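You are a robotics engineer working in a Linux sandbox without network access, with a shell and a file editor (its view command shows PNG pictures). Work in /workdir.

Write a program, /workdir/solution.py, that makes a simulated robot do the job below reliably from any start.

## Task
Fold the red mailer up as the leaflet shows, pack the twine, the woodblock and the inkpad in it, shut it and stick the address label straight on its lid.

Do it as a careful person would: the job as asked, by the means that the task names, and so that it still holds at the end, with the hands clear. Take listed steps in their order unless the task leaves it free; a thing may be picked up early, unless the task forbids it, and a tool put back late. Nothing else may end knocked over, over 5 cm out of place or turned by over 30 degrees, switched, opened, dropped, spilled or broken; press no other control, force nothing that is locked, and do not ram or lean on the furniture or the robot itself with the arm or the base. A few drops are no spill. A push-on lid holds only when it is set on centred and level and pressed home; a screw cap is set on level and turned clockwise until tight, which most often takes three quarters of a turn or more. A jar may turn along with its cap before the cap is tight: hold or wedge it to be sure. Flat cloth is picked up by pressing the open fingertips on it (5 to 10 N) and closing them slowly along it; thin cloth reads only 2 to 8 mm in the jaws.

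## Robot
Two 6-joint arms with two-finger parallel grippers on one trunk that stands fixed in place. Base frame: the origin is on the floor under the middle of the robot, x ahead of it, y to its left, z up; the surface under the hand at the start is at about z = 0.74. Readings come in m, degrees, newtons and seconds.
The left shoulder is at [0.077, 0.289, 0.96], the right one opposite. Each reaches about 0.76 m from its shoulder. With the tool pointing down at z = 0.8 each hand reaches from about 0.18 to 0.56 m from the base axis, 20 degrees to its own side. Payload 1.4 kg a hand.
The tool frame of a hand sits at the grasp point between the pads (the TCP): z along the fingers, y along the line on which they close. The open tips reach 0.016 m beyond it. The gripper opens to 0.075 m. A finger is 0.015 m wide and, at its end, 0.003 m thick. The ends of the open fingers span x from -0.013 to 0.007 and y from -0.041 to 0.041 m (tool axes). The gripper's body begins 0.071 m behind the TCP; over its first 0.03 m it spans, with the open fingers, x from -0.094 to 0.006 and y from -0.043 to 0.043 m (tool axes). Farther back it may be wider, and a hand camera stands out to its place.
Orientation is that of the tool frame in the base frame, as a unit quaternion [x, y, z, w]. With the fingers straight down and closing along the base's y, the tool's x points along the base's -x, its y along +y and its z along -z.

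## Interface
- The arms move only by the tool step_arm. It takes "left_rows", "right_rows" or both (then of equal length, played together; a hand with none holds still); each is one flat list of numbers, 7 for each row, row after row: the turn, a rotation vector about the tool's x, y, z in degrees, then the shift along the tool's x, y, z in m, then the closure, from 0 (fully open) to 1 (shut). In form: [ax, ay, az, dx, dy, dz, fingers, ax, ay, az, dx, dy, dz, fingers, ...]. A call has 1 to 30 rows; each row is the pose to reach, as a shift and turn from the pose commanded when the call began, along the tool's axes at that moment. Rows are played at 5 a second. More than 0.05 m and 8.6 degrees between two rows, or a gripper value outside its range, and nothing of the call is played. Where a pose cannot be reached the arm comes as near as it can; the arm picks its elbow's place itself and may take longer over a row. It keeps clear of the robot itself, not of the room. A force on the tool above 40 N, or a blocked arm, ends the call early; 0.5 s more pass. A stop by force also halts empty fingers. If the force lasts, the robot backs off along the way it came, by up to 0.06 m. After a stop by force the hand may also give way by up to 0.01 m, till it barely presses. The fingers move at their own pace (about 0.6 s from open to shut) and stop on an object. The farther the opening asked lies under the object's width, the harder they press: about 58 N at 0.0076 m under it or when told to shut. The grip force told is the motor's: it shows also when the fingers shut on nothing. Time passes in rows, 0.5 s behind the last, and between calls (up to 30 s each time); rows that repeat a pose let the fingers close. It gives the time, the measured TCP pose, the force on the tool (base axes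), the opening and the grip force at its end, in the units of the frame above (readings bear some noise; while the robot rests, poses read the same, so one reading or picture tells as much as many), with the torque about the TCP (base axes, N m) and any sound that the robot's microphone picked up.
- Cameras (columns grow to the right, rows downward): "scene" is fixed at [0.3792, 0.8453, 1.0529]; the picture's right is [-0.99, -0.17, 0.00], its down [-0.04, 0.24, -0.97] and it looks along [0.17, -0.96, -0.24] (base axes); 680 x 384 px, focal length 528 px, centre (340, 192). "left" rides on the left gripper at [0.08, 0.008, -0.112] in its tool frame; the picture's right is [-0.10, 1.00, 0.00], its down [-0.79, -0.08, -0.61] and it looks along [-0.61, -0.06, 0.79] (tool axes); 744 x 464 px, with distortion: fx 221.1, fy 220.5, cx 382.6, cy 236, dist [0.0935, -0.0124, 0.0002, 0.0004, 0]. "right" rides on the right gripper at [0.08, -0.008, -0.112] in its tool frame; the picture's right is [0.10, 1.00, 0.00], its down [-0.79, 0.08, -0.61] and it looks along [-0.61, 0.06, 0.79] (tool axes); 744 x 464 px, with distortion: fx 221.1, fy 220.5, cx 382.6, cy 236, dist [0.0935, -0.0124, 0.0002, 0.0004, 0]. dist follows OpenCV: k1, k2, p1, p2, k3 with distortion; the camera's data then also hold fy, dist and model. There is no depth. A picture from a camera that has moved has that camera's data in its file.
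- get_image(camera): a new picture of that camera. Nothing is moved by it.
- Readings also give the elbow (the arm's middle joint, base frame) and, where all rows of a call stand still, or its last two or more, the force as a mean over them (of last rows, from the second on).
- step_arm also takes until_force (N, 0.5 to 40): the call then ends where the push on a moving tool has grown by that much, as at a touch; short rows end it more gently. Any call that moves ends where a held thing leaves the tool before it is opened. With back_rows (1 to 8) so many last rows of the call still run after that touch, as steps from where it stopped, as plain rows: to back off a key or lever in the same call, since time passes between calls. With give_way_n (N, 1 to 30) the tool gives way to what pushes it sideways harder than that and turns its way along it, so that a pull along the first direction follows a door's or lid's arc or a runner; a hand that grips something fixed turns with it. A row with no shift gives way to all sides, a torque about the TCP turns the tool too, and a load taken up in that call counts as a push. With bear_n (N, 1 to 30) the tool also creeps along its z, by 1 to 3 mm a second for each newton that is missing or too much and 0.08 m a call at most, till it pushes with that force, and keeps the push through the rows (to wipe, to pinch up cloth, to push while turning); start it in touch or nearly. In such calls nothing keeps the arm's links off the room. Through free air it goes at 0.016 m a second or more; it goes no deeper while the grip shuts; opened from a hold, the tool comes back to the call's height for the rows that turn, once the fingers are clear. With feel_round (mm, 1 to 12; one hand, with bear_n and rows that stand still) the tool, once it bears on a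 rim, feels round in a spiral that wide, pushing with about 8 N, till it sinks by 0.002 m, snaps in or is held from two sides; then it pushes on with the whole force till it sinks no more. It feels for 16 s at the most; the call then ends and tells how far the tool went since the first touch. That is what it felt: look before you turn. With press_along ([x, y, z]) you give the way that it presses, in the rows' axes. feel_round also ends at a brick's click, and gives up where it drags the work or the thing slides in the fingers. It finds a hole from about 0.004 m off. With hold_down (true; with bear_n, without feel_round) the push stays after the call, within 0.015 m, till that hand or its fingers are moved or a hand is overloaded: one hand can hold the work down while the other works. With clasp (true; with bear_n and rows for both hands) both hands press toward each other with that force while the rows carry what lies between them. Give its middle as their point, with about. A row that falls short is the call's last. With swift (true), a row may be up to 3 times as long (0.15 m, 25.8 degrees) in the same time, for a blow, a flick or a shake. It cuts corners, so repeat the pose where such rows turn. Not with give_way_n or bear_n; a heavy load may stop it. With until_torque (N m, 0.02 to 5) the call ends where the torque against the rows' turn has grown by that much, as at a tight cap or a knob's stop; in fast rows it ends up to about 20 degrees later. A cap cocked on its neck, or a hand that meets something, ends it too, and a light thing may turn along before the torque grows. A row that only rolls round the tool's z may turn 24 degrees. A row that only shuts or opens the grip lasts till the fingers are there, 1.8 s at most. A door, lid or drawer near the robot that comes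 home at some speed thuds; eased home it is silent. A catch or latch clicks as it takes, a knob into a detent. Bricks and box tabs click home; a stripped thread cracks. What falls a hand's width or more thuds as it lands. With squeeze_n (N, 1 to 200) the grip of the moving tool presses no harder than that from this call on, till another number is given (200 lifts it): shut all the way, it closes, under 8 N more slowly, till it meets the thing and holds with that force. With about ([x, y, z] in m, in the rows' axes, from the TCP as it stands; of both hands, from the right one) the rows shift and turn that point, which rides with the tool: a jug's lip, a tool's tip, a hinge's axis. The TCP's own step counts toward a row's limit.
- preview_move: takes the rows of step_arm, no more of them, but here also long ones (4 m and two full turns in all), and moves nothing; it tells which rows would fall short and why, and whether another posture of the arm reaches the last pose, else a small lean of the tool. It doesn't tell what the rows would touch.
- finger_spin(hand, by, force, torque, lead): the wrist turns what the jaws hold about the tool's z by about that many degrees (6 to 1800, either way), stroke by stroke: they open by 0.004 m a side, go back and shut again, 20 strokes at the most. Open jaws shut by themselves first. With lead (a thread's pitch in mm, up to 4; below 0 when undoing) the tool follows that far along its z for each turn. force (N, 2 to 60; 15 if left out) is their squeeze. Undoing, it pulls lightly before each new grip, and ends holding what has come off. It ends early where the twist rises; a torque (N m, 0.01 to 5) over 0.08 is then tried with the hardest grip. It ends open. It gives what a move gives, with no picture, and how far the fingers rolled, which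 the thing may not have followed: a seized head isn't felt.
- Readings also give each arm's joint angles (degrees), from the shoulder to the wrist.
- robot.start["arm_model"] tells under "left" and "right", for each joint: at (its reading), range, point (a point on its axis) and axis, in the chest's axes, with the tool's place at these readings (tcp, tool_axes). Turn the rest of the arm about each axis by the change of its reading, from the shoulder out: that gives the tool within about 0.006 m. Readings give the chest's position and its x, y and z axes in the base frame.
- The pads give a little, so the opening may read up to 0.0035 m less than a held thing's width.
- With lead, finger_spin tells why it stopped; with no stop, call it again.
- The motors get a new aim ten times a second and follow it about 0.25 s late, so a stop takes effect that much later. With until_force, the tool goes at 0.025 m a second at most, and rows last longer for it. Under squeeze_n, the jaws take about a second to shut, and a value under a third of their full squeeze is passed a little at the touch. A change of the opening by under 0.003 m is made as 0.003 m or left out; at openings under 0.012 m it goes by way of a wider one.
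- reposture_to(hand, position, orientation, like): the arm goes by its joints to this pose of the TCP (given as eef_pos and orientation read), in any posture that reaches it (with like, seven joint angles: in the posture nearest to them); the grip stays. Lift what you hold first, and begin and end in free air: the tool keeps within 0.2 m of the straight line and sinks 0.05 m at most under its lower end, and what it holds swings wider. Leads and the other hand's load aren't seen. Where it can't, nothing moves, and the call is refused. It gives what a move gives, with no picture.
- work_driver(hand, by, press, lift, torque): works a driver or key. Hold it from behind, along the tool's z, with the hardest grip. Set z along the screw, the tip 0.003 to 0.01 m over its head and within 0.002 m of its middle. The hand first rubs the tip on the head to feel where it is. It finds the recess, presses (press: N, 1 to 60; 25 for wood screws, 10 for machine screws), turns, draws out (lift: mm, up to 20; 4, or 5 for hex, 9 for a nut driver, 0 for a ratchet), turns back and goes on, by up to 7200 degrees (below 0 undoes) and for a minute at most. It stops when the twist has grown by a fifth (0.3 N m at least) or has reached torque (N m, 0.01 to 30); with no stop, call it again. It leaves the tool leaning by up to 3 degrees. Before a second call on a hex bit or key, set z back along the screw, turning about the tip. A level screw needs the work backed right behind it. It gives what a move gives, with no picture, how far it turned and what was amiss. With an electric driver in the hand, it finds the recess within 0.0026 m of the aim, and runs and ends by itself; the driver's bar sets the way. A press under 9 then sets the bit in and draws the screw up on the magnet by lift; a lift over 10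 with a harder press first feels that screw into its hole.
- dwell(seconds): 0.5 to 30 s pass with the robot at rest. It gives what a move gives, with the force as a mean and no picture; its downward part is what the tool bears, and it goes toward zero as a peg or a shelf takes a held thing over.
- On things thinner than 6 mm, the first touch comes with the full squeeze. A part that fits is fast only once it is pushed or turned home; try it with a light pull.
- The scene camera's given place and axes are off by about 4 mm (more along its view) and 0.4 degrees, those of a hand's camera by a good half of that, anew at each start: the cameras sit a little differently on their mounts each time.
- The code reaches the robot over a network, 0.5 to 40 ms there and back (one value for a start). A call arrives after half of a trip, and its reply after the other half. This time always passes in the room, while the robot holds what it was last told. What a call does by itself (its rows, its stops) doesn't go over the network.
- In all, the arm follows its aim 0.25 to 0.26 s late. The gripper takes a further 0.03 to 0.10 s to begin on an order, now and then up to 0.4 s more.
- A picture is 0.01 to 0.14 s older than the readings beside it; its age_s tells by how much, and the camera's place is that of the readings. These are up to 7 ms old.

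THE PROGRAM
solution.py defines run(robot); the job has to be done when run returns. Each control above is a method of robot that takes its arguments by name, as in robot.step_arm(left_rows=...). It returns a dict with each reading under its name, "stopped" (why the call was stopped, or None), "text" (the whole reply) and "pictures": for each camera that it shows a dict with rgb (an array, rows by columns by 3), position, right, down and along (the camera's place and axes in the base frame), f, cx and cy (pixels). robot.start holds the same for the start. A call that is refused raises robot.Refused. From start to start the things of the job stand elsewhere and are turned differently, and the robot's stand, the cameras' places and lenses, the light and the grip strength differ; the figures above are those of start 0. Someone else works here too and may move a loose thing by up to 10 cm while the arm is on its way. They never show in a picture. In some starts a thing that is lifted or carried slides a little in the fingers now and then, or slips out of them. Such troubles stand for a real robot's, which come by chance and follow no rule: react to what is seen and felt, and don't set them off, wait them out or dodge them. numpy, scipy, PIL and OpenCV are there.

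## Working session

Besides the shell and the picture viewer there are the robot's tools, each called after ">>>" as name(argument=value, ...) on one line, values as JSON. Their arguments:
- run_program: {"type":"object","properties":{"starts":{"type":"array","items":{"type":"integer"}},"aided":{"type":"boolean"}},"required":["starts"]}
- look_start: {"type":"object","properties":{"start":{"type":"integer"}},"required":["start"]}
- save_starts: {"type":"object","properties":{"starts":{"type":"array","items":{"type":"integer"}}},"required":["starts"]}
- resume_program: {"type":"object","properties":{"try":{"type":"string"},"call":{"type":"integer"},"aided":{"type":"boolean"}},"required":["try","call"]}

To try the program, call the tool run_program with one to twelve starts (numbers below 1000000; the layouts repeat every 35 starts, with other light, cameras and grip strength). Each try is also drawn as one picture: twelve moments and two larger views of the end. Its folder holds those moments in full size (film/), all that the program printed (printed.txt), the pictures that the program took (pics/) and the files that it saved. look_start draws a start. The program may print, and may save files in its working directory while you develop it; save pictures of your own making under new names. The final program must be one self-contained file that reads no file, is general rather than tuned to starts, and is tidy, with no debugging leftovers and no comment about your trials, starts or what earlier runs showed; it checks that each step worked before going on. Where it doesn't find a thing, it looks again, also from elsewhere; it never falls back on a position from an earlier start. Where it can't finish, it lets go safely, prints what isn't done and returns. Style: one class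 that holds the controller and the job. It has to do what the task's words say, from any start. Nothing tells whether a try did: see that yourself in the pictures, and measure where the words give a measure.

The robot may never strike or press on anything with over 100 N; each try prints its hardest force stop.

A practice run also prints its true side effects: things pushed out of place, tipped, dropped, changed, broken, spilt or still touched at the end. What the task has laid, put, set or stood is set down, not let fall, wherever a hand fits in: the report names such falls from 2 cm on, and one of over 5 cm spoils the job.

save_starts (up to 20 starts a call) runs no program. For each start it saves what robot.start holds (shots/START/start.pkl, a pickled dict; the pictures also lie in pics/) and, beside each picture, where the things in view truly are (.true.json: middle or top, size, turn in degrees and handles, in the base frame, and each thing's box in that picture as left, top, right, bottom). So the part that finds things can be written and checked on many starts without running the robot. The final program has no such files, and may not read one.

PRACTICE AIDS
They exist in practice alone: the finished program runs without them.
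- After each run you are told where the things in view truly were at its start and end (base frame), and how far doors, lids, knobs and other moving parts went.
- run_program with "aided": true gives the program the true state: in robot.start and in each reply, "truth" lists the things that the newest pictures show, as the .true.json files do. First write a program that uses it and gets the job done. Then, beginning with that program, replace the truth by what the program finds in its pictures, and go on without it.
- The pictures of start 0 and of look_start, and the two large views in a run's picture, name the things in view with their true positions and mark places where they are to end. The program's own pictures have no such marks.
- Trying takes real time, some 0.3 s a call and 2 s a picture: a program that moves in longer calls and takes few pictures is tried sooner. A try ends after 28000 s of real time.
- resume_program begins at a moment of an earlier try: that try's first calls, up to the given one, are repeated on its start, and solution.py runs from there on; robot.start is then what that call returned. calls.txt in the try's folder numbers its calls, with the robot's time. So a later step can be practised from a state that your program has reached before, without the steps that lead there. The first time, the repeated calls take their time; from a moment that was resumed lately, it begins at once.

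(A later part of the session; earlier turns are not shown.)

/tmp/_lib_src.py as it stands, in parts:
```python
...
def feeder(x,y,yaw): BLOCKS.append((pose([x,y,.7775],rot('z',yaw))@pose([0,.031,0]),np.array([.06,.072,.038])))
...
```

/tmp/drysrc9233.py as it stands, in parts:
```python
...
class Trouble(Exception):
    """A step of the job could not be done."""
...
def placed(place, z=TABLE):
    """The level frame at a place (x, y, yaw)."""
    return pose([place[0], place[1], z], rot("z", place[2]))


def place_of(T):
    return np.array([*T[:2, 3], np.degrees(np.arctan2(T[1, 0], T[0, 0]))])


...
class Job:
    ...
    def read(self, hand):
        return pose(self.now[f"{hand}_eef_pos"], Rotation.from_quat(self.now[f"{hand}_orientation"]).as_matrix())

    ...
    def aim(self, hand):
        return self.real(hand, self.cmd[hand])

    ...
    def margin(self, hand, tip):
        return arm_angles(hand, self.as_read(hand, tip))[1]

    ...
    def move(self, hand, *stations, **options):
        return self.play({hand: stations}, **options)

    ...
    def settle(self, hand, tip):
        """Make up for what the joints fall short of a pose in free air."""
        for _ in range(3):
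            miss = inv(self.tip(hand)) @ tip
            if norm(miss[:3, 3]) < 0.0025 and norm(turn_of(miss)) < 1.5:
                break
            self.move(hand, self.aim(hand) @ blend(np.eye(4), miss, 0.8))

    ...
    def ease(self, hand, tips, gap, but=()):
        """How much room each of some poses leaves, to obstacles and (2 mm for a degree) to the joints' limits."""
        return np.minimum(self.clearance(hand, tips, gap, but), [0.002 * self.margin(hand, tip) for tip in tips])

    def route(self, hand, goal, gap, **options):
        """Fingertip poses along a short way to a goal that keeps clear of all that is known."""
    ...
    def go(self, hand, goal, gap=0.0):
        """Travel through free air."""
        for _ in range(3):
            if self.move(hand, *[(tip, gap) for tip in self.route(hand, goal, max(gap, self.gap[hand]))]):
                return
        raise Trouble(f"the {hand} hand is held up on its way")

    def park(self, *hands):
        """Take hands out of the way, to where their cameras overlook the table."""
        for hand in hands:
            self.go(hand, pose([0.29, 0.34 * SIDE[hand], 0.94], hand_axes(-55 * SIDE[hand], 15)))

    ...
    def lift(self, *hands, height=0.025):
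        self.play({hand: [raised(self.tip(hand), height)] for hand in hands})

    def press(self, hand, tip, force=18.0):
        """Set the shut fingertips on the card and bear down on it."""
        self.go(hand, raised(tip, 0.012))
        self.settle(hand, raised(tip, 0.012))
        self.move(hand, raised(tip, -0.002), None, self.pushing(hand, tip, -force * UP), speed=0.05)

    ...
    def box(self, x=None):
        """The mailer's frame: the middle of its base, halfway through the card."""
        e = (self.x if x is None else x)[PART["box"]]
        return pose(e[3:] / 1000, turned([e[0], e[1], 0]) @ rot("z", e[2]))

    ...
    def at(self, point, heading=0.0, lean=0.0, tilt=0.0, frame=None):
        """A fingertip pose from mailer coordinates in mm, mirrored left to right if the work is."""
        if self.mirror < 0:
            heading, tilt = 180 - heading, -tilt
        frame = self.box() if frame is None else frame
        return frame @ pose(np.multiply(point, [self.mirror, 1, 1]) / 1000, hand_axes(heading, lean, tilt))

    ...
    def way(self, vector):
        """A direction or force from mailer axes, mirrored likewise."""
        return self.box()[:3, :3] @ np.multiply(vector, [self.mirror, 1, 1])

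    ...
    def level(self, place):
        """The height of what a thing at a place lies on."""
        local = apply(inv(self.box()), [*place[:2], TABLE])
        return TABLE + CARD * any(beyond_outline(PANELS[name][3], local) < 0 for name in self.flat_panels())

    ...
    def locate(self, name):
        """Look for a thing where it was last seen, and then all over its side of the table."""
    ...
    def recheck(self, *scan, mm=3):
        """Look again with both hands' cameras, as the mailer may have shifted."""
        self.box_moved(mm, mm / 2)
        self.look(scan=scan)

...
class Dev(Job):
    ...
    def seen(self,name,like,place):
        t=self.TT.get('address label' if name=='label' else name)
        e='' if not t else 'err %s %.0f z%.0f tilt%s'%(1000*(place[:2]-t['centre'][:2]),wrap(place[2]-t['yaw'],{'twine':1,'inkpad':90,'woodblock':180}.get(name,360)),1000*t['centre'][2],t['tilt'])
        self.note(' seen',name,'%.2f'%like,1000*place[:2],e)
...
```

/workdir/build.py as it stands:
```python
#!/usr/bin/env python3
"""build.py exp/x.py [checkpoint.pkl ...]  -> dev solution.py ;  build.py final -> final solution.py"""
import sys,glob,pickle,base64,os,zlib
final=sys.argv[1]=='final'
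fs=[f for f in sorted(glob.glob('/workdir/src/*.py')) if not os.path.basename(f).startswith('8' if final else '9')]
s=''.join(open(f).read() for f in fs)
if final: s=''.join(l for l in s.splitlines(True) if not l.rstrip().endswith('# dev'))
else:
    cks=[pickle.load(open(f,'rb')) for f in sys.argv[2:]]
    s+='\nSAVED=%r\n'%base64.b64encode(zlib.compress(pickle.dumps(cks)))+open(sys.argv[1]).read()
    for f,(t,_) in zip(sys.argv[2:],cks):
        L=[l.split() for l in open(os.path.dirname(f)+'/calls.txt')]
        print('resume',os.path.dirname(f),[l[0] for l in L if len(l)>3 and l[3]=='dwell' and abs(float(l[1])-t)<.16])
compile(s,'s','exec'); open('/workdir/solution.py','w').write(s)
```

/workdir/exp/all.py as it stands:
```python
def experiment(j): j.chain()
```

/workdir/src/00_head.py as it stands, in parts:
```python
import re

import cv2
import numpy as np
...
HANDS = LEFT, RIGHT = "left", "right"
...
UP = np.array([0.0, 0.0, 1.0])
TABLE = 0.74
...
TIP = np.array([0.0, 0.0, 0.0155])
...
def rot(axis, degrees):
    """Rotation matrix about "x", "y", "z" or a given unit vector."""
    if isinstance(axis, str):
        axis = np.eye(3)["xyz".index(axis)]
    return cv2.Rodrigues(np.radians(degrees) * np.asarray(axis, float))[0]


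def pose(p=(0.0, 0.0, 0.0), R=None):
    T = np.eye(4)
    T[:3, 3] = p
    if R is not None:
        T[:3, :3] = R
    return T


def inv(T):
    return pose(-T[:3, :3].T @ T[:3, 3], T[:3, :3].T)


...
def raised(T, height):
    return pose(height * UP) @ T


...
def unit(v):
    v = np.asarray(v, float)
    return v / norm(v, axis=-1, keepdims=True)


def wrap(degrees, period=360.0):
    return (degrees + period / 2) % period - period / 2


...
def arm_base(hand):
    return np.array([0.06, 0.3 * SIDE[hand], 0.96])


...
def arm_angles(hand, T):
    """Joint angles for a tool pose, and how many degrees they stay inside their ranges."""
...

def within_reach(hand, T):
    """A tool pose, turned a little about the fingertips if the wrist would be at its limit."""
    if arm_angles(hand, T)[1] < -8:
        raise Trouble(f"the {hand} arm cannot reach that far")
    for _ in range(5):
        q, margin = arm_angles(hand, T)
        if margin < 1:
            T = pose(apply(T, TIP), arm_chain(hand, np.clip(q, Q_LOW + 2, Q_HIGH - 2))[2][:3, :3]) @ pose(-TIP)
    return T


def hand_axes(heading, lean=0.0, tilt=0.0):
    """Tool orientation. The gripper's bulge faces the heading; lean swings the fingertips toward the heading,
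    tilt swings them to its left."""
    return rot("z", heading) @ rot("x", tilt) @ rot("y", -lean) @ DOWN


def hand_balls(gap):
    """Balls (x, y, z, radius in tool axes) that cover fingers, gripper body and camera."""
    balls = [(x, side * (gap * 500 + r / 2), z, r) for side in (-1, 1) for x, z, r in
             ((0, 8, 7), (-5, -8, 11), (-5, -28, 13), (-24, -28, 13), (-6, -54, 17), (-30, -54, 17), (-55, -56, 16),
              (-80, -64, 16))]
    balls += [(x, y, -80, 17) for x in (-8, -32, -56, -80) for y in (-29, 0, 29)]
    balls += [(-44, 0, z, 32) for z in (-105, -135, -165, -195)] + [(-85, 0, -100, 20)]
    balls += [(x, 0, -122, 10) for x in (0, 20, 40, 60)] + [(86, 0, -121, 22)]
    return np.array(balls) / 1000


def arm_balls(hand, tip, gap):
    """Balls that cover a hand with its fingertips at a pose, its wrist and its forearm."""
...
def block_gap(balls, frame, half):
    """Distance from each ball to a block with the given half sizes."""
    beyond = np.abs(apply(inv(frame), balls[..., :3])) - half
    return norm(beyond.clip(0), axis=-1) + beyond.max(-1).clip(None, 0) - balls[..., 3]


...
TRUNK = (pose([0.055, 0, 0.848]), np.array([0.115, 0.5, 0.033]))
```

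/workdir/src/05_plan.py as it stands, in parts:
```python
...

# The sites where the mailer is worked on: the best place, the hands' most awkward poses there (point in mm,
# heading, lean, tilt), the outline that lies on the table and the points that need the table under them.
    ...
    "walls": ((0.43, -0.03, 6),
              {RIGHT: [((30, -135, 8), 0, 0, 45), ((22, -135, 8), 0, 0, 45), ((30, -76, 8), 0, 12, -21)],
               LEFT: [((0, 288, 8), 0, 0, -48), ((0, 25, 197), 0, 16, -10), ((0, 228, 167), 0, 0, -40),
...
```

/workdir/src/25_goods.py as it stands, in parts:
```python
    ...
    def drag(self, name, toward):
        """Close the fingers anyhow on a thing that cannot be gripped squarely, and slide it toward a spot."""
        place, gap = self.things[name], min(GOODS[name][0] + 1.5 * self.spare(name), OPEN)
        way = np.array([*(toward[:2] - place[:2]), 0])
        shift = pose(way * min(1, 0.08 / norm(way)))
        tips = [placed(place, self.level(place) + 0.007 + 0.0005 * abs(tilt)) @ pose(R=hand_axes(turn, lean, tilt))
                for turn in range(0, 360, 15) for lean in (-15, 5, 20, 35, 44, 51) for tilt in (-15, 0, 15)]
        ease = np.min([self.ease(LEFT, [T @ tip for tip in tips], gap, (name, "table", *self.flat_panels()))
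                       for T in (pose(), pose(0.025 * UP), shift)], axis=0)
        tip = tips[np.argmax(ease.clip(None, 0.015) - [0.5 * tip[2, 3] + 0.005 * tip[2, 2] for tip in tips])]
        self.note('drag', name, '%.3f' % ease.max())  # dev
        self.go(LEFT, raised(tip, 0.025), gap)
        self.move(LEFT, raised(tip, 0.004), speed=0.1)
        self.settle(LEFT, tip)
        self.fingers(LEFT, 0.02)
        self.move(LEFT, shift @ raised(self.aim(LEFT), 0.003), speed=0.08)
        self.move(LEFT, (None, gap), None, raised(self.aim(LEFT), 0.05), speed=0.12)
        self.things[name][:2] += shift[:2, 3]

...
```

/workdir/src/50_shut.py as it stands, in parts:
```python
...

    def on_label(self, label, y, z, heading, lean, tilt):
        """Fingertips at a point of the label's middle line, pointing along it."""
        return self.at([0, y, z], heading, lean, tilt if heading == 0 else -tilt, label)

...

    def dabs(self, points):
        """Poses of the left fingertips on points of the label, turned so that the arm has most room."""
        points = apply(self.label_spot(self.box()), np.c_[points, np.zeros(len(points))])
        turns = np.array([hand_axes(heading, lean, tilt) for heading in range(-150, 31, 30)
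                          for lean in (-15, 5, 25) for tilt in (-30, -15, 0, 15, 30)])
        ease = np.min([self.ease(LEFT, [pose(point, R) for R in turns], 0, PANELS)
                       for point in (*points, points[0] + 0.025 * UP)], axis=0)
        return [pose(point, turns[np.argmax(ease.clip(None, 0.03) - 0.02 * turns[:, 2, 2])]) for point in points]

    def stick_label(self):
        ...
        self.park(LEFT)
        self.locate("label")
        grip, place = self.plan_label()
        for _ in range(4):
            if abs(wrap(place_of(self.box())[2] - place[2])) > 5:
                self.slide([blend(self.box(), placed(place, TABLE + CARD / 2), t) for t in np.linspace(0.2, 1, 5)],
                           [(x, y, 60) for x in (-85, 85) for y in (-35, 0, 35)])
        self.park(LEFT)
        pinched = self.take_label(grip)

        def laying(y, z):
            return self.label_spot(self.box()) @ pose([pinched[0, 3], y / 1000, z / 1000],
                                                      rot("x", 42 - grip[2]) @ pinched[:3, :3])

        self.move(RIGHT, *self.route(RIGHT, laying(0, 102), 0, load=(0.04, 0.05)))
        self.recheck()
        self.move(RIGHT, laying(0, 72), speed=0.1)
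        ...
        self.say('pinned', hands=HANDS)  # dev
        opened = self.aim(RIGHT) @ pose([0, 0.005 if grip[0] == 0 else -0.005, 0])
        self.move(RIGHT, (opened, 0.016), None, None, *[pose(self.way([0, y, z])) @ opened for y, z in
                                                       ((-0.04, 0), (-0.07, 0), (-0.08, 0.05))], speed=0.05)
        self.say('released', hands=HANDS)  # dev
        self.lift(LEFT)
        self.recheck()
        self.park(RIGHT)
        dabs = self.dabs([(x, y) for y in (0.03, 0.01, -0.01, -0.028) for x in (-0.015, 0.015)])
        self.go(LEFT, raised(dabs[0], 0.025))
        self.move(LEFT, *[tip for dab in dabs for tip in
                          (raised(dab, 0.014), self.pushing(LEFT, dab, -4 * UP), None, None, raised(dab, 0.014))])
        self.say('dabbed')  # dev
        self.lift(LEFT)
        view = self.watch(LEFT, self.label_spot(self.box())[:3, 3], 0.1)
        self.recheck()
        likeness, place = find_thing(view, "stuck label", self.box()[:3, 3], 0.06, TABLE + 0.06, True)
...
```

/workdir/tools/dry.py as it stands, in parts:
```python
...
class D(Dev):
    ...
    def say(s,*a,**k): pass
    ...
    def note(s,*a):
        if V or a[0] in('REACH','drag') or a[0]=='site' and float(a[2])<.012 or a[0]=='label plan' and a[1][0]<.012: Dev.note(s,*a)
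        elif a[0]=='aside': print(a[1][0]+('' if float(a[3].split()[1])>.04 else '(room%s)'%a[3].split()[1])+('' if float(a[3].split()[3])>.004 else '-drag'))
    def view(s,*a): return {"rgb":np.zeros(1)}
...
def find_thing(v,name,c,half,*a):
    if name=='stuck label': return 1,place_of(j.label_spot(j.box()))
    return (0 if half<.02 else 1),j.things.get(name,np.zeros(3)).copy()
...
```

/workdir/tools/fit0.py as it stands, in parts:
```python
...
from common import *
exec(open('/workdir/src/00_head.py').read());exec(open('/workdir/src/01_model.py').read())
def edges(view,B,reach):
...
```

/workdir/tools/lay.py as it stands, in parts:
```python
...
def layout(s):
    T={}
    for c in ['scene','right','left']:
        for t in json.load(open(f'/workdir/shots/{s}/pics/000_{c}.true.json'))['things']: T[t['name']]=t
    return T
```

```bash
cd /workdir; python3 - <<'E'
p='src/00_head.py'; s=open(p).read()
a=s.index("def within_reach"); b=s.index("def hand_axes")
s=s[:a]+'''def within_reach(hand, T):
    """A tool pose, turned a little about the fingertips if a joint would be at its limit."""
    for _ in range(16):
        if arm_angles(hand, T)[1] > 1:
            return T
        T = max((T @ pose(TIP, rot(axis, step)) @ pose(-TIP) for axis in "xyz" for step in (-1.5, 1.5)),
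                key=lambda near: arm_angles(hand, near)[1])
    raise Trouble(f"the {hand} arm cannot reach that far")


'''+s[b:]
open(p,'w').write(s)
p='src/05_plan.py'; s=open(p).read()
s=s.replace("((30, -76, 8), 0, 12, -21)","((30, -72, 4), 0, 12, -25)")
open(p,'w').write(s)
E
python3 - <<'E'
import sys; sys.path.insert(0,'/workdir')
from tools.lay import layout
import numpy as np
for n in range(35):
    T=layout(n); f=lambda k:'(%.2f %.2f %4.0f)'%(*T[k]['centre'][:2],T[k]['yaw'])
    d=[np.hypot(T[k]['centre'][0]-.06,T[k]['centre'][1]-.3) for k in ('twine','woodblock','inkpad')]
    L=T['address label']; dl=np.hypot(L['centre'][0]-.06,L['centre'][1]+.3); b=np.degrees(np.arctan2(L['centre'][1]+.3,L['centre'][0]-.06))
    print(n,'M',f('red mailer'),'L',f('address label'),'d%.2f rel%.0f'%(dl,(L['yaw']+90-b+180)%360-180),'far %.2f %.2f %.2f'%tuple(d))
print(layout(8)['inkpad'])
E
```

```text
0 M (0.47 -0.10  -37) L (0.40 -0.37  -76) d0.35 rel26 far 0.61 0.36 0.50
1 M (0.52 -0.02   70) L (0.38 -0.31 -119) d0.32 rel-27 far 0.31 0.45 0.25
2 M (0.36 -0.05  -87) L (0.48 -0.29 -107) d0.43 rel-18 far 0.47 0.61 0.37
3 M (0.36 -0.12  -93) L (0.49 -0.40  -98) d0.44 rel5 far 0.26 0.35 0.54
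4 M (0.32 -0.04  -15) L (0.25 -0.39  -96) d0.20 rel19 far 0.42 0.29 0.54
5 M (0.47 -0.14  129) L (0.59 -0.44  -78) d0.55 rel26 far 0.38 0.50 0.36
6 M (0.38 -0.02  124) L (0.30 -0.33 -124) d0.24 rel-26 far 0.53 0.29 0.40
7 M (0.52 -0.20   38) L (0.68 -0.42 -129) d0.63 rel-28 far 0.68 0.49 0.60
8 M (0.47 -0.07 -114) L (0.65 -0.36  -66) d0.59 rel30 far 0.38 0.51 0.72
9 M (0.55 -0.07  115) L (0.44 -0.44 -129) d0.41 rel-19 far 0.68 0.56 0.37
10 M (0.48 -0.07 -125) L (0.40 -0.32 -127) d0.34 rel-34 far 0.40 0.40 0.51
11 M (0.48 -0.04  -52) L (0.50 -0.40 -128) d0.45 rel-25 far 0.23 0.39 0.34
12 M (0.38 -0.04  157) L (0.51 -0.40 -116) d0.47 rel-13 far 0.47 0.28 0.43
13 M (0.29 -0.14 -119) L (0.35 -0.44 -123) d0.32 rel-8 far 0.58 0.36 0.44
14 M (0.48 -0.16  -60) L (0.41 -0.54  -88) d0.43 rel37 far 0.34 0.56 0.49
15 M (0.33 -0.11  -71) L (0.36 -0.44  -98) d0.33 rel17 far 0.48 0.19 0.37
16 M (0.42 -0.11 -118) L (0.56 -0.45  -78) d0.52 rel29 far 0.25 0.34 0.43
17 M (0.49 -0.11  107) L (0.43 -0.41 -119) d0.38 rel-13 far 0.36 0.38 0.56
18 M (0.41 -0.10   -5) L (0.52 -0.43  -65) d0.47 rel41 far 0.24 0.25 0.48
19 M (0.28 -0.03  -83) L (0.44 -0.32  -82) d0.38 rel11 far 0.42 0.16 0.54
20 M (0.34 -0.21  -93) L (0.24 -0.47 -110) d0.24 rel23 far 0.45 0.26 0.43
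21 M (0.37 -0.09   70) L (0.52 -0.39  -55) d0.46 rel46 far 0.51 0.30 0.52
22 M (0.47 -0.12   -4) L (0.46 -0.44  -90) d0.42 rel19 far 0.56 0.30 0.31
23 M (0.37 -0.07 -170) L (0.44 -0.41  -72) d0.39 rel34 far 0.29 0.43 0.39
24 M (0.41 0.14 -126) L (0.33 -0.22 -119) d0.28 rel-45 far 0.30 0.38 0.59
25 M (0.44 0.00 -109) L (0.41 -0.37  -74) d0.36 rel27 far 0.32 0.45 0.43
26 M (0.42 0.08  -61) L (0.51 -0.26  -63) d0.45 rel22 far 0.16 0.38 0.37
27 M (0.38 0.08 -177) L (0.35 -0.31  -83) d0.29 rel9 far 0.52 0.45 0.33
28 M (0.44 -0.16  -82) L (0.54 -0.39 -119) d0.49 rel-19 far 0.63 0.45 0.32
29 M (0.41 0.03  -65) L (0.40 -0.34  -68) d0.34 rel29 far 0.26 0.50 0.34
30 M (0.47 -0.10  160) L (0.60 -0.32  -93) d0.54 rel-1 far 0.56 0.31 0.46
31 M (0.37 -0.04 -108) L (0.45 -0.35  -50) d0.39 rel48 far 0.22 0.52 0.58
32 M (0.44 -0.08  -82) L (0.56 -0.47  -79) d0.53 rel30 far 0.53 0.33 0.46
33 M (0.28 -0.24 -103) L (0.08 -0.59 -140) d0.29 rel36 far 0.45 0.35 0.57
34 M (0.52 -0.22  -36) L (0.32 -0.52  -77) d0.33 rel53 far 0.46 0.38 0.38
{'name': 'inkpad', 'centre': [0.771, 0.209, 0.749], 'size': [0.034, 0.034, 0.018], 'yaw': 106.0, 'tilt': 0, 'foot_top_z': [0.74, 0.758]}
```

```bash
cd /workdir; python3 - <<'E'
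import sys; sys.path.insert(0,'/workdir')
from tools.lay import layout
import numpy as np,cv2
for n in (4,20,33): print(layout(n).get('label feeder'),layout(n)['address label'])
ims=[cv2.imread(f'shots/{n}/pics/000_{c}.png') for n in (4,20) for c in ('right','scene')]
ims=[cv2.resize(i,(744,464)) for i in ims]
cv2.imwrite('/tmp/o.jpg',np.vstack([np.hstack(ims[:2]),np.hstack(ims[2:])]))
E
```

```text
None {'name': 'address label', 'centre': [0.246, -0.386, 0.815], 'size': [0.06, 0.08, 0.0], 'yaw': -96.0, 'tilt': 0, 'foot_top_z': [0.815, 0.816]}
None {'name': 'address label', 'centre': [0.237, -0.465, 0.815], 'size': [0.06, 0.08, 0.0], 'yaw': -110.0, 'tilt': 0, 'foot_top_z': [0.815, 0.816]}
None {'name': 'address label', 'centre': [0.079, -0.589, 0.815], 'size': [0.06, 0.08, 0.0], 'yaw': -140.0, 'tilt': 0, 'foot_top_z': [0.815, 0.816]}
```

View /tmp/o.jpg

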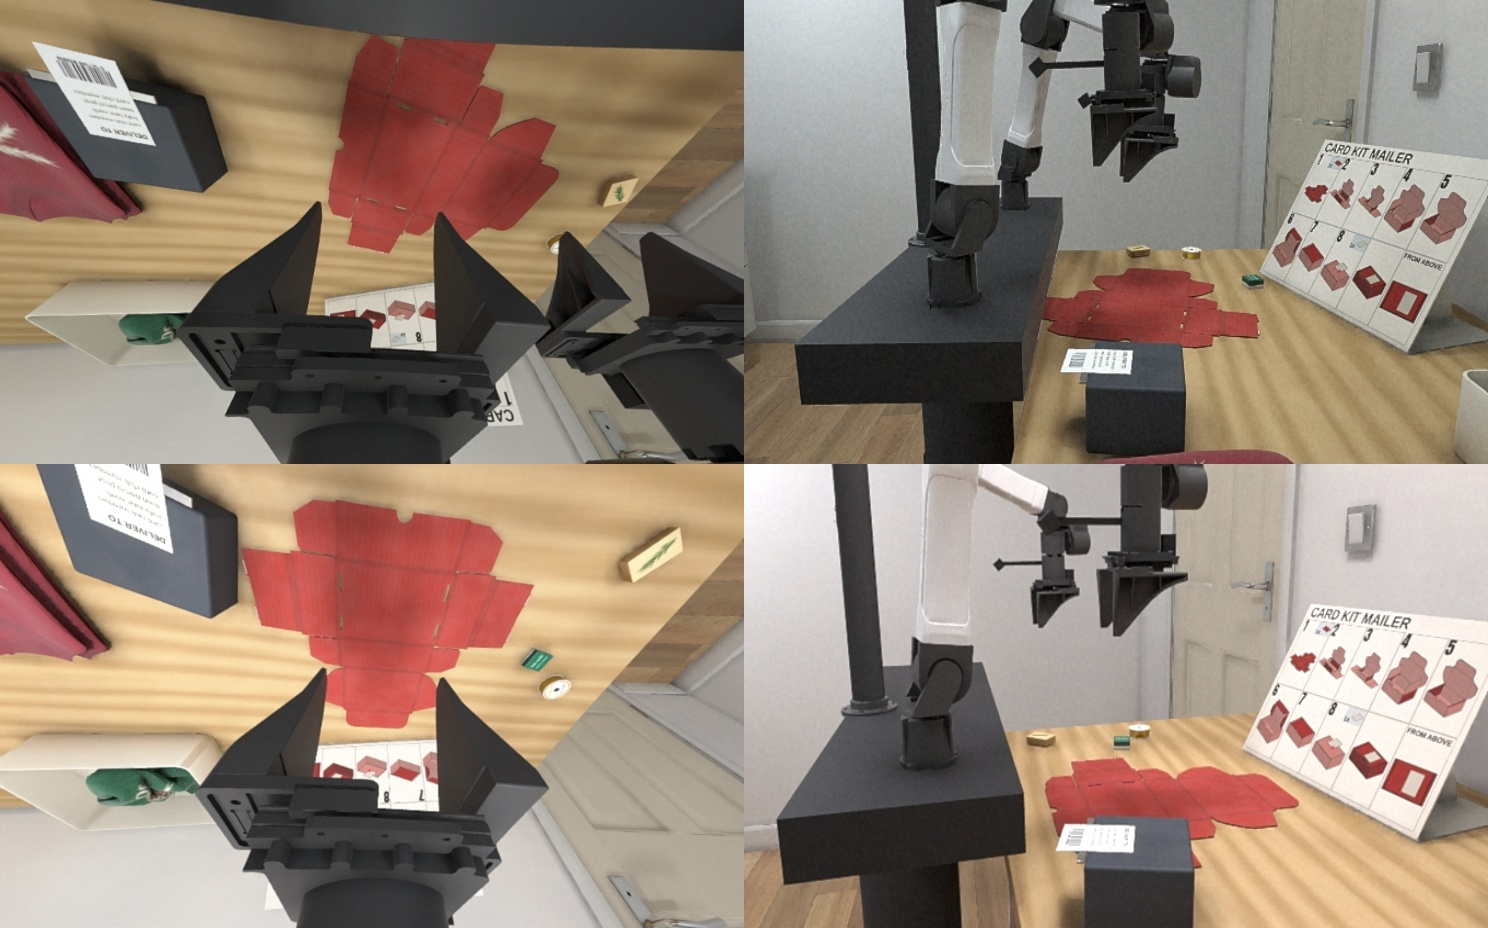

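```bash
cd /workdir; python3 - <<'E'
p='src/25_goods.py'; s=open(p).read()
s=s.replace("""        tips = [placed(place, self.level(place) + 0.007 + 0.0005 * abs(tilt)) @ pose(R=hand_axes(turn, lean, tilt))
                for turn in range(0, 360, 15) for lean in (-15, 5, 20, 35, 44, 51) for tilt in (-15, 0, 15)]
""","""        out = place[:2] - arm_base(LEFT)[:2]
        spot = place[:2] - unit(out) * np.clip(norm(out) - 0.68, 0, 0.011)
        tips = [pose([*spot, self.level(place) + 0.007 + 0.0005 * abs(tilt)], hand_axes(place[2] + turn, lean, tilt))
                for turn in range(0, 360, 15) for lean in (-15, 5, 20, 35, 44, 51, 56) for tilt in (-15, 0, 15)]
""")
open(p,'w').write(s)
p='src/00_head.py'; s=open(p).read()
s=s.replace("[(86, 0, -121, 22)]","[(85, 0, -120, 17)]")
open(p,'w').write(s)
E
cat > tools/drysome.sh <<'E'
# drysome.sh "layouts a" "layouts b"
cd /workdir; (python3 tools/dry.py 1 99 $1 > /tmp/d1.txt 2>&1 &  python3 tools/dry.py 1 99 $2 > /tmp/d2.txt 2>&1; wait); cat /tmp/d1.txt /tmp/d2.txt | sed 's/  */ /g; s/np.float64//; s/\[[0-9]*\] //; s/array//; s/\(\.[0-9][0-9][0-9]\)[0-9]*/\1/g' | tr '\n' ' ' | sed 's/## layout/\n/g' | cut -c1-420
E
bash tools/drysome.sh "1 2 5 6 0" "7 8 19 26 27"
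```

```text
 1 t w i 
 2 i 
 5 i t w 
 6 i w 
 0 w 
 7 w t-drag drag twine 0.014 t 
 8 t i-drag drag inkpad 0.042 i 
 19 t w-drag drag woodblock 0.023 w 
 26 site [410 45 16] -0.012 site [430 165 -90] 0.010 w i t-drag drag twine 0.027 t 
 27 i w 
```

```bash
cd /workdir; python3 - <<'E'
p='src/50_shut.py'; s=open(p).read()
a=s.index("    def on_label("); b=s.index("    def dabs(")
s=s[:a]+'''    def on_label(self, label, grip, y, z):
        """Fingertips that come in over an edge of the label: y is how far they are past it (mm), z their height."""
        swing, heading, lean, tilt = grip
        return self.at([0, y, z], heading, lean, tilt if heading == 0 else -tilt, label @ LABEL_EDGES[swing][0])

    def label_spot(self, box):
        return box @ pose([0.018, 0, 0.0585])

    def plan_label(self):
        """The grip for taking the label, and a place of the mailer at which that grip can lay it on."""
        label, here = placed(self.things["label"], TABLE + 0.075), place_of(self.box())
        places = [here] + [np.array([x, 0.0, yaw]) for yaw in (-95, -80, -65, -50) for x in (0.44, 0.47)]
        best = -np.inf, None, None
        for swing, heading, lean in product(LABEL_EDGES, (0, 180), range(-60, 41, 10)):
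            grips = [(swing, heading, lean, tilt) for tilt in (45, 38, 30)]
            taking = np.min([self.ease(RIGHT, [self.on_label(label, grip, y, z) for grip in grips], 0.03, ("feeder", "arm"))
                             for y, z in ((8, -3), (-12, 5), (12, 35))], axis=0)
            laying = [min(0.002 * self.margin(RIGHT, tip), block_gap(arm_balls(RIGHT, tip, 0), *TRUNK).min())
                      for tip in (self.on_label(self.label_spot(placed(place)), grips[1], 0, 6) for place in places)]
            for (grip, room), (place, other_room) in product(zip(grips, taking), zip(places, laying)):
                merit = (min(room, other_room, 0.024) - 0.0003 * (45 - grip[3]) - 0.00012 * abs(lean) - 0.014 * (swing != 0)
                         - 0.006 * (place is not here) - 0.00002 * abs(place[2] - here[2]))
                if merit > best[0]:
                    best = merit, grip, place
        self.note('label plan', best)  # dev
        return best[1:]

    def take_label(self, grip):
        """Pinch the label's free end and peel it off the feeder. Gives the fingertips' pose on the label."""
        lower = pose([0, 0.008 if grip[1] == 0 else -0.008, 0])
        for _ in range(4):
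            label = placed(self.things["label"], TABLE + 0.075)
            self.go(RIGHT, self.on_label(label, grip, -16, 14), 0.03)
            likeness, place = find_thing(self.view(RIGHT), "label", self.things["label"], 0.03)
            self.seen("label", likeness, place)  # dev
            if likeness < 0.55 or abs(wrap(place[2] - self.things["label"][2])) > 10:
                self.locate("label")
                continue
            label = placed(place, TABLE + 0.075)
            before, under = (self.on_label(label, grip, y, -2) @ lower for y in (-8, 7))
            self.move(RIGHT, before, speed=0.06)
            self.settle(RIGHT, before)
            self.move(RIGHT, under @ inv(before) @ self.aim(RIGHT), speed=0.05)
            self.settle(RIGHT, under)
            self.move(RIGHT, (raised(self.aim(RIGHT) @ inv(lower), 0.005), 0), None, None, None, speed=0.05)
            self.say('pinched', hands=[RIGHT])  # dev
            pinched = inv(label) @ self.tip(RIGHT)
            self.note('pinch', 1000 * pinched[:3, 3])  # dev
            self.move(RIGHT, *[self.on_label(label, grip, y, z) for y, z in ((14, 15), (16, 35), (10, 60), (-5, 105))],
                      speed=0.04)
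            if find_thing(self.view(RIGHT), "label", place, 0.012)[0] < 0.6:
                return pinched
        raise Trouble("the label would not come off its feeder")

    def lay_label(self, grip, pinched):
        """Set the label's far end on the lid, let the rest roll down, and pin it there while the fingers leave it."""
        edge, length = LABEL_EDGES[grip[0]]
        pinched = inv(edge) @ pinched
        free = length - pinched[1, 3]

        def laying(back, up):
            return self.label_spot(self.box()) @ edge @ pose([pinched[0, 3], length - back * free, up * free],
                                                             rot("x", 42 - grip[3]) @ pinched[:3, :3])

        self.move(RIGHT, *self.route(RIGHT, raised(laying(0.59, 1), 0.034), 0, load=(0.04, 0.05)))
        self.recheck()
        self.move(RIGHT, laying(0.59, 1.06), speed=0.1)
        self.settle(RIGHT, laying(0.59, 1.06))
        trim = self.aim(RIGHT) @ inv(self.tip(RIGHT))
        self.move(RIGHT, *[trim @ laying(*station) for station in ((0.62, 0.76), (0.76, 0.53), (0.88, 0.29), (0.94, 0.13))],
                  None, speed=0.04)
        self.say('laid', hands=[RIGHT])  # dev
        self.recheck()
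        self.press(LEFT, self.dabs([0.016 * edge[:2, 1]])[0], 7)
        self.say('pinned', hands=HANDS)  # dev
        opened = self.aim(RIGHT) @ pose([0, 0.005 if grip[1] == 0 else -0.005, 0])
        away = -self.way(edge[:3, 1])
        self.move(RIGHT, (opened, 0.016), None, None, pose(0.07 * away) @ opened, pose(0.08 * away + 0.05 * UP) @ opened,
                  speed=0.05)
        self.lift(LEFT)
        self.recheck()
        self.park(RIGHT)

'''+s[b:]
a=s.index("        pinched = self.take_label(grip)"); b=s.index("        dabs = self.dabs([(x, y)")
s=s[:a]+"        self.lay_label(grip, self.take_label(grip))\n"+s[b:]
open(p,'w').write(s)
p='src/05_plan.py'; s=open(p).read()
s=s.replace("# The sites where","""# Ways into the label's free end, by their turn from its length: the frame at the edge, and the length ahead of it.
LABEL_EDGES = {swing: (pose([0.03 * np.sign(swing), y, 0], rot("z", swing)), length)
               for swing, y, length in ((0, -0.04, 0.08), (90, -0.031, 0.06), (-90, -0.031, 0.06))}

# The sites where""")
open(p,'w').write(s)
p='src/00_head.py'; s=open(p).read()
s=s.replace("import re\n","import re\nfrom itertools import product\n",1)
open(p,'w').write(s)
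E
cat > /tmp/x.sh <<'E'
cd /workdir; (python3 tools/dry.py 1 99 4 33 6 > /tmp/d1.txt 2>&1 &  python3 tools/dry.py 1 99 20 24 27 > /tmp/d2.txt 2>&1; wait); cat /tmp/d1.txt /tmp/d2.txt | grep -a "##\|label\|EXC\|REACH" | cut -c1-200
E
sed -i "s/a\[0\]=='label plan' and a\[1\]\[0\]<.012/a[0]=='label plan' and a[1][0]<.02/" tools/dry.py; bash /tmp/x.sh
```

```text
## layout 4
[417] label plan (np.float64(0.006699999999999999), (90, 0, -10, 38), array([0, -0, -105]))
[423] REACH right [-47 23 102 90 70 -50] -2.211697089766261 take_label<stick_label
## layout 33
[498] label plan (np.float64(0.011712628614198741), (0, 0, -40, 45), array([0, 0, -80]))
## layout 6
[445] label plan (np.float64(0.0195), (0, 180, -20, 38), array([0, -0, -105]))
## layout 20
[470] label plan (np.float64(-0.0023467368383118317), (90, 0, -10, 38), array([0, -0, -105]))
[478] REACH right [-61 31 89 94 71 -50] -6.459964288227212 take_label<stick_label
## layout 24
## layout 27
[456] label plan (np.float64(0.01638680546891741), (0, 180, -20, 30), array([0, -0, -105]))
```

```bash
cd /workdir; python3 build.py exp/all.py; rm -rf bak/src_066; cp -r src bak/src_066; cat tools/sum.sh
```

```text
#!/bin/bash
# sum.sh [tail] [run no]: stage times, force stops and the tail of each log of a batch
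cd /workdir; N=${2:-$(ls -d runs/* | sort | tail -1 | cut -c6-8)}
for R in runs/$N*; do echo "## $R $(grep ===== $R/log.txt | awk '{printf "%s%s ",$3,$1}')"; (head -n -${1:-6} $R/log.txt | grep -E "!!.*(stopped|thud)|lost|REACH" | cut -c1-110; tail -n ${1:-6} $R/log.txt) | sed 's/  */ /g; s/\[ /[/g; s/<[a-z_<]*//' | cut -c1-230; done
```

>>> run_program(starts=[2,3,4,8,9,19,20,24,26,27,33,10], aided=true)

```text
start 2: the program ran to its end; ended at 731 s after 435 calls; force stops 0; side effects: none; picture: runs/066_start2/film.png
truly, at the start (base frame, m): red mailer middle [0.356, -0.052, 0.741], turned -87.0 degrees; twine middle [0.532, 0.299, 0.749], turned 71.0 degrees; red mailer inside top [0.36, -0.052, 0.743], turned -87.0 degrees; woodblock middle [0.648, 0.156, 0.749], turned -138.0 degrees; inkpad middle [0.417, 0.219, 0.749], turned -46.0 degrees; address label middle [0.485, -0.29, 0.815], turned -107.0 degrees; red mailer front wall middle [0.271, -0.056, 0.741], turned to 0.0 degrees (shut 90.0, open 0.0); red mailer right front ear middle [0.278, -0.166, 0.741], turned to -0.0 degrees (shut 90.0, open 0.0); red mailer right outer wall middle [0.362, -0.169, 0.741], turned to -0.0 degrees (shut 90.0, open 0.0); red mailer right wall top middle [0.364, -0.202, 0.741], turned to 0.0 degrees (shut 90.0, open 0.0); red mailer back wall middle [0.442, -0.048, 0.741], turned to -0.0 degrees (shut 90.0, open 0.0); red mailer right inner wall middle [0.365, -0.233, 0.741], turned to 0.0 degrees (shut 90.0, open 0.0); red mailer right back ear middle [0.446, -0.157, 0.741], turned to 0.0 degrees (shut 90.0, open 0.0); red mailer left front ear middle [0.267, 0.054, 0.741], turned to -0.0 degrees (shut 90.0, open 0.0); red mailer left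 outer wall middle [0.351, 0.066, 0.741], turned to -0.0 degrees (shut 90.0, open 0.0); red mailer left inner wall middle [0.347, 0.13, 0.741], turned to 0.0 degrees (shut 90.0, open 0.0)
truly, at the end (base frame, m): address label middle [0.485, -0.29, 0.815], turned -107.0 degrees; red mailer left wall top middle [0.442, 0.085, 0.8], turned to 79.9 degrees (shut 90.0, open 0.0); red mailer left outer wall middle [0.442, 0.089, 0.771], turned to 89.6 degrees (shut 90.0, open 0.0); red mailer front wall middle [0.387, -0.001, 0.77], turned to 89.4 degrees (shut 90.0, open 0.0); folded red t-shirt middle [0.445, -0.645, 0.771], turned -89.0 degrees; red mailer lid middle [0.444, 0.0, 0.797], turned to 91.4 degrees (shut 90.0, open 0.0); folded red t-shirt middle [0.455, -0.64, 0.75], turned -91.0 degrees
truly, parts that move: red mailer front wall turns from 90 (shut) to 0 (open) degrees: 0 at the start, 0 to 151.2 on the way, 89.4 at the end; red mailer right front ear turns from 90 (shut) to 0 (open) degrees: -0 at the start, -36.5 to 164.6 on the way, 89.5 at the end; red mailer right outer wall turns from 90 (shut) to 0 (open) degrees: -0 at the start, -0 to 90.5 on the way, 89.6 at the end; red mailer right wall top turns from 90 (shut) to 0 (open) degrees: 0 at the start, 0 to 88.2 on the way, 77.9 at the end; red mailer back wall turns from 90 (shut) to 0 (open) degrees: -0 at the start, -0.1 to 150.4 on the way, 91 at the end; red mailer right inner wall turns from 90 (shut) to 0 (open) degrees: 0 at the start, 0 to 112.7 on the way, 101.3 at the end; red mailer right back ear turns from 90 (shut) to 0 (open) degrees: 0 at the start, -34.9 to 158.1 on the way, 89.5 at the end; red mailer left front ear turns from 90 (shut) to 0 (open) degrees: -0 at the start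, -36.5 to 166.7 on the way, 89.5 at the end

start 3: the program ran to its end; ended at 769 s after 477 calls; force stops 0; side effects: none; picture: runs/066_start3/film.png
truly, at the start (base frame, m): red mailer middle [0.359, -0.118, 0.741], turned -93.0 degrees; twine middle [0.274, 0.153, 0.749], turned -117.0 degrees; red mailer inside top [0.363, -0.118, 0.743], turned -93.0 degrees; woodblock middle [0.401, 0.207, 0.749], turned 101.0 degrees; inkpad middle [0.562, 0.115, 0.749], turned 58.0 degrees; address label middle [0.489, -0.397, 0.815], turned -98.0 degrees; red mailer right outer wall middle [0.352, -0.235, 0.741], turned to -0.0 degrees (shut 90.0, open 0.0); red mailer back wall middle [0.444, -0.122, 0.741], turned to -0.0 degrees (shut 90.0, open 0.0); red mailer right wall top middle [0.35, -0.267, 0.741], turned to 0.0 degrees (shut 90.0, open 0.0); red mailer front wall middle [0.274, -0.113, 0.741], turned to 0.0 degrees (shut 90.0, open 0.0); red mailer right back ear middle [0.437, -0.232, 0.741], turned to 0.0 degrees (shut 90.0, open 0.0); red mailer right front ear middle [0.269, -0.223, 0.741], turned to -0.0 degrees (shut 90.0, open 0.0); red mailer right inner wall middle [0.349, -0.299, 0.741], turned to 0.0 degrees (shut 90.0, open 0.0); red mailer left outer wall middle [0.365, 0.0, 0.741], turned to -0.0 degrees (shut 90.0, open 0.0); red mailer lid middle [0.528, -0.127, 0.741], turned to -0.0 degrees (shut 90.0, open 0.0); red mailer right lid wing middle [0.523, -0.225, 0.741], turned to 0.0 degrees (shut 90.0, open 0.0)
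truly, at the end (base frame, m): address label middle [0.442, -0.043, 0.799], turned -97.0 degrees; label feeder middle [0.531, -0.404, 0.777], turned -98.0 degrees; red mailer right wall top middle [0.428, -0.106, 0.8], turned to 81.0 degrees (shut 90.0, open 0.0); red mailer right outer wall middle [0.428, -0.109, 0.771], turned to 89.6 degrees (shut 90.0, open 0.0); red mailer left wall top middle [0.447, 0.064, 0.8], turned to 80.3 degrees (shut 90.0, open 0.0); red mailer left outer wall middle [0.447, 0.067, 0.771], turned to 89.6 degrees (shut 90.0, open 0.0); red mailer left inner wall middle [0.446, 0.06, 0.772], turned to 98.9 degrees (shut 90.0, open 0.0); red mailer front wall middle [0.381, -0.015, 0.77], turned to 89.4 degrees (shut 90.0, open 0.0); red mailer lid middle [0.438, -0.021, 0.797], turned to 91.5 degrees (shut 90.0, open 0.0); folded red t-shirt middle [0.395, -0.695, 0.771], turned -89.0 degrees; red mailer back wall middle [0.493, -0.027, 0.771], turned to 90.9 degrees (shut 90.0, open 0.0); folded red t-shirt middle [0.405, -0.691, 0.75], turned -91.0 degrees
truly, parts that move: red mailer right outer wall turns from 90 (shut) to 0 (open) degrees: -0 at the start, -0 to 90.4 on the way, 89.6 at the end; red mailer back wall turns from 90 (shut) to 0 (open) degrees: -0 at the start, -0.1 to 156.4 on the way, 90.9 at the end; red mailer right wall top turns from 90 (shut) to 0 (open) degrees: 0 at the start, 0 to 99.4 on the way, 81 at the end; red mailer front wall turns from 90 (shut) to 0 (open) degrees: 0 at the start, 0 to 154.9 on the way, 89.4 at the end; red mailer right back ear turns from 90 (shut) to 0 (open) degrees: 0 at the start, -56.8 to 165.4 on the way, 89.5 at the end; red mailer right front ear turns from 90 (shut) to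 0 (open) degrees: -0 at the start, -51 to 163.6 on the way, 89.5 at the end; red mailer right inner wall turns from 90 (shut) to 0 (open) degrees: 0 at the start, 0 to 108.4 on the way, 98.2 at the end; red mailer left outer wall turns from 90 (shut) to 0 (open) degrees: -0 at the start, -0 to 90.5 on the way, 89.6 at the end

start 4: the program ran to its end; ended at 637 s after 409 calls; force stops 0; side effects: kit box lid is still touched; kit box left dust is still touched; picture: runs/066_start4/film.png
truly, at the start (base frame, m): red mailer middle [0.32, -0.044, 0.741], turned -15.0 degrees; twine middle [0.479, 0.327, 0.749], turned -108.0 degrees; red mailer inside top [0.321, -0.04, 0.743], turned -15.0 degrees; woodblock middle [0.35, 0.345, 0.749], turned -159.0 degrees; inkpad middle [0.571, 0.112, 0.749], turned -79.0 degrees; address label middle [0.246, -0.386, 0.815], turned -96.0 degrees; red mailer left lid wing middle [0.268, 0.146, 0.741], turned to 0.0 degrees (shut 90.0, open 0.0); red mailer lid middle [0.363, 0.12, 0.741], turned to -0.0 degrees (shut 90.0, open 0.0); red mailer tuck flap middle [0.383, 0.198, 0.741], turned to -0.0 degrees (shut 90.0, open 0.0); red mailer left back ear middle [0.235, 0.065, 0.741], turned to 0.0 degrees (shut 90.0, open 0.0); red mailer back wall middle [0.342, 0.039, 0.741], turned to -0.0 degrees (shut 90.0, open 0.0); red mailer right lid wing middle [0.458, 0.096, 0.741], turned to 0.0 degrees (shut 90.0, open 0.0); red mailer left front ear middle [0.193, -0.098, 0.741], turned to -0.0 degrees (shut 90.0, open 0.0); red mailer front wall middle [0.299, -0.126, 0.741], turned to 0.0 degrees (shut 90.0, open 0.0); red mailer left outer wall middle [0.207, -0.014, 0.741], turned to -0.0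 degrees (shut 90.0, open 0.0); red mailer right back ear middle [0.448, 0.01, 0.741], turned to 0.0 degrees (shut 90.0, open 0.0)
truly, at the end (base frame, m): red mailer middle [0.429, 0.044, 0.743], turned -93.0 degrees; twine middle [0.45, 0.023, 0.754], turned -72.0 degrees; woodblock middle [0.429, 0.077, 0.755], turned 176.0 degrees; address label middle [0.246, -0.386, 0.815], turned -96.0 degrees; red mailer left wall top middle [0.433, 0.128, 0.804], turned to 83.1 degrees (shut 90.0, open 0.0); red mailer left lid wing middle [0.431, 0.101, 0.809], turned to 149.0 degrees (shut 90.0, open 0.0); red mailer left front ear middle [0.401, 0.13, 0.773], turned to 89.5 degrees (shut 90.0, open 0.0); red mailer left inner wall middle [0.433, 0.125, 0.776], turned to 96.2 degrees (shut 90.0, open 0.0); red mailer left outer wall middle [0.433, 0.132, 0.775], turned to 89.6 degrees (shut 90.0, open 0.0); red mailer right wall top middle [0.425, -0.042, 0.8], turned to 81.3 degrees (shut 90.0, open 0.0); red mailer right lid wing middle [0.422, -0.029, 0.797], turned to 102.0 degrees (shut 90.0, open 0.0); red mailer lid middle [0.433, 0.042, 0.818], turned to 71.9 degrees (shut 90.0, open 0.0); red mailer tuck flap middle [0.378, 0.045, 0.809], turned to 101.5 degrees (shut 90.0, open 0.0); red mailer front wall middle [0.372, 0.046, 0.772], turned to 89.4 degrees (shut 90.0, open 0.0); red mailer right inner wall middle [0.425, -0.038, 0.772], turned to 97.9 degrees (shut 90.0, open 0.0); red mailer right outer wall middle [0.425, -0.045, 0.771], turned to 89.6 degrees (shut 90.0, open 0.0)
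truly, parts that move: red mailer left lid wing turns from 90 (shut) to 0 (open) degrees: 0 at the start, 0 to 172 on the way, 149 at the end; red mailer lid turns from 90 (shut) to 0 (open) degrees: -0 at the start, -44.2 to 80.4 on the way, 71.9 at the end; red mailer tuck flap turns from 90 (shut) to 0 (open) degrees: -0 at the start, -19.3 to 116 on the way, 101.5 at the end; red mailer left back ear turns from 90 (shut) to 0 (open) degrees: 0 at the start, -58.6 to 172 on the way, 89.5 at the end; red mailer back wall turns from 90 (shut) to 0 (open) degrees: -0 at the start, -0 to 156.9 on the way, 91.3 at the end; red mailer right lid wing turns from 90 (shut) to 0 (open) degrees: 0 at the start, -28.6 to 172 on the way, 102 at the end; red mailer left front ear turns from 90 (shut) to 0 (open) degrees: -0 at the start, -53.9 to 164.7 on the way, 89.5 at the end; red mailer front wall turns from 90 (shut) to 0 (open) degrees: 0 at the start, 0 to 155.7 on the way, 89.4 at the end

start 8: the program ran to its end; ended at 272 s after 183 calls; force stops 1, the hardest at 40 N; side effects: none; picture: runs/066_start8/film.png
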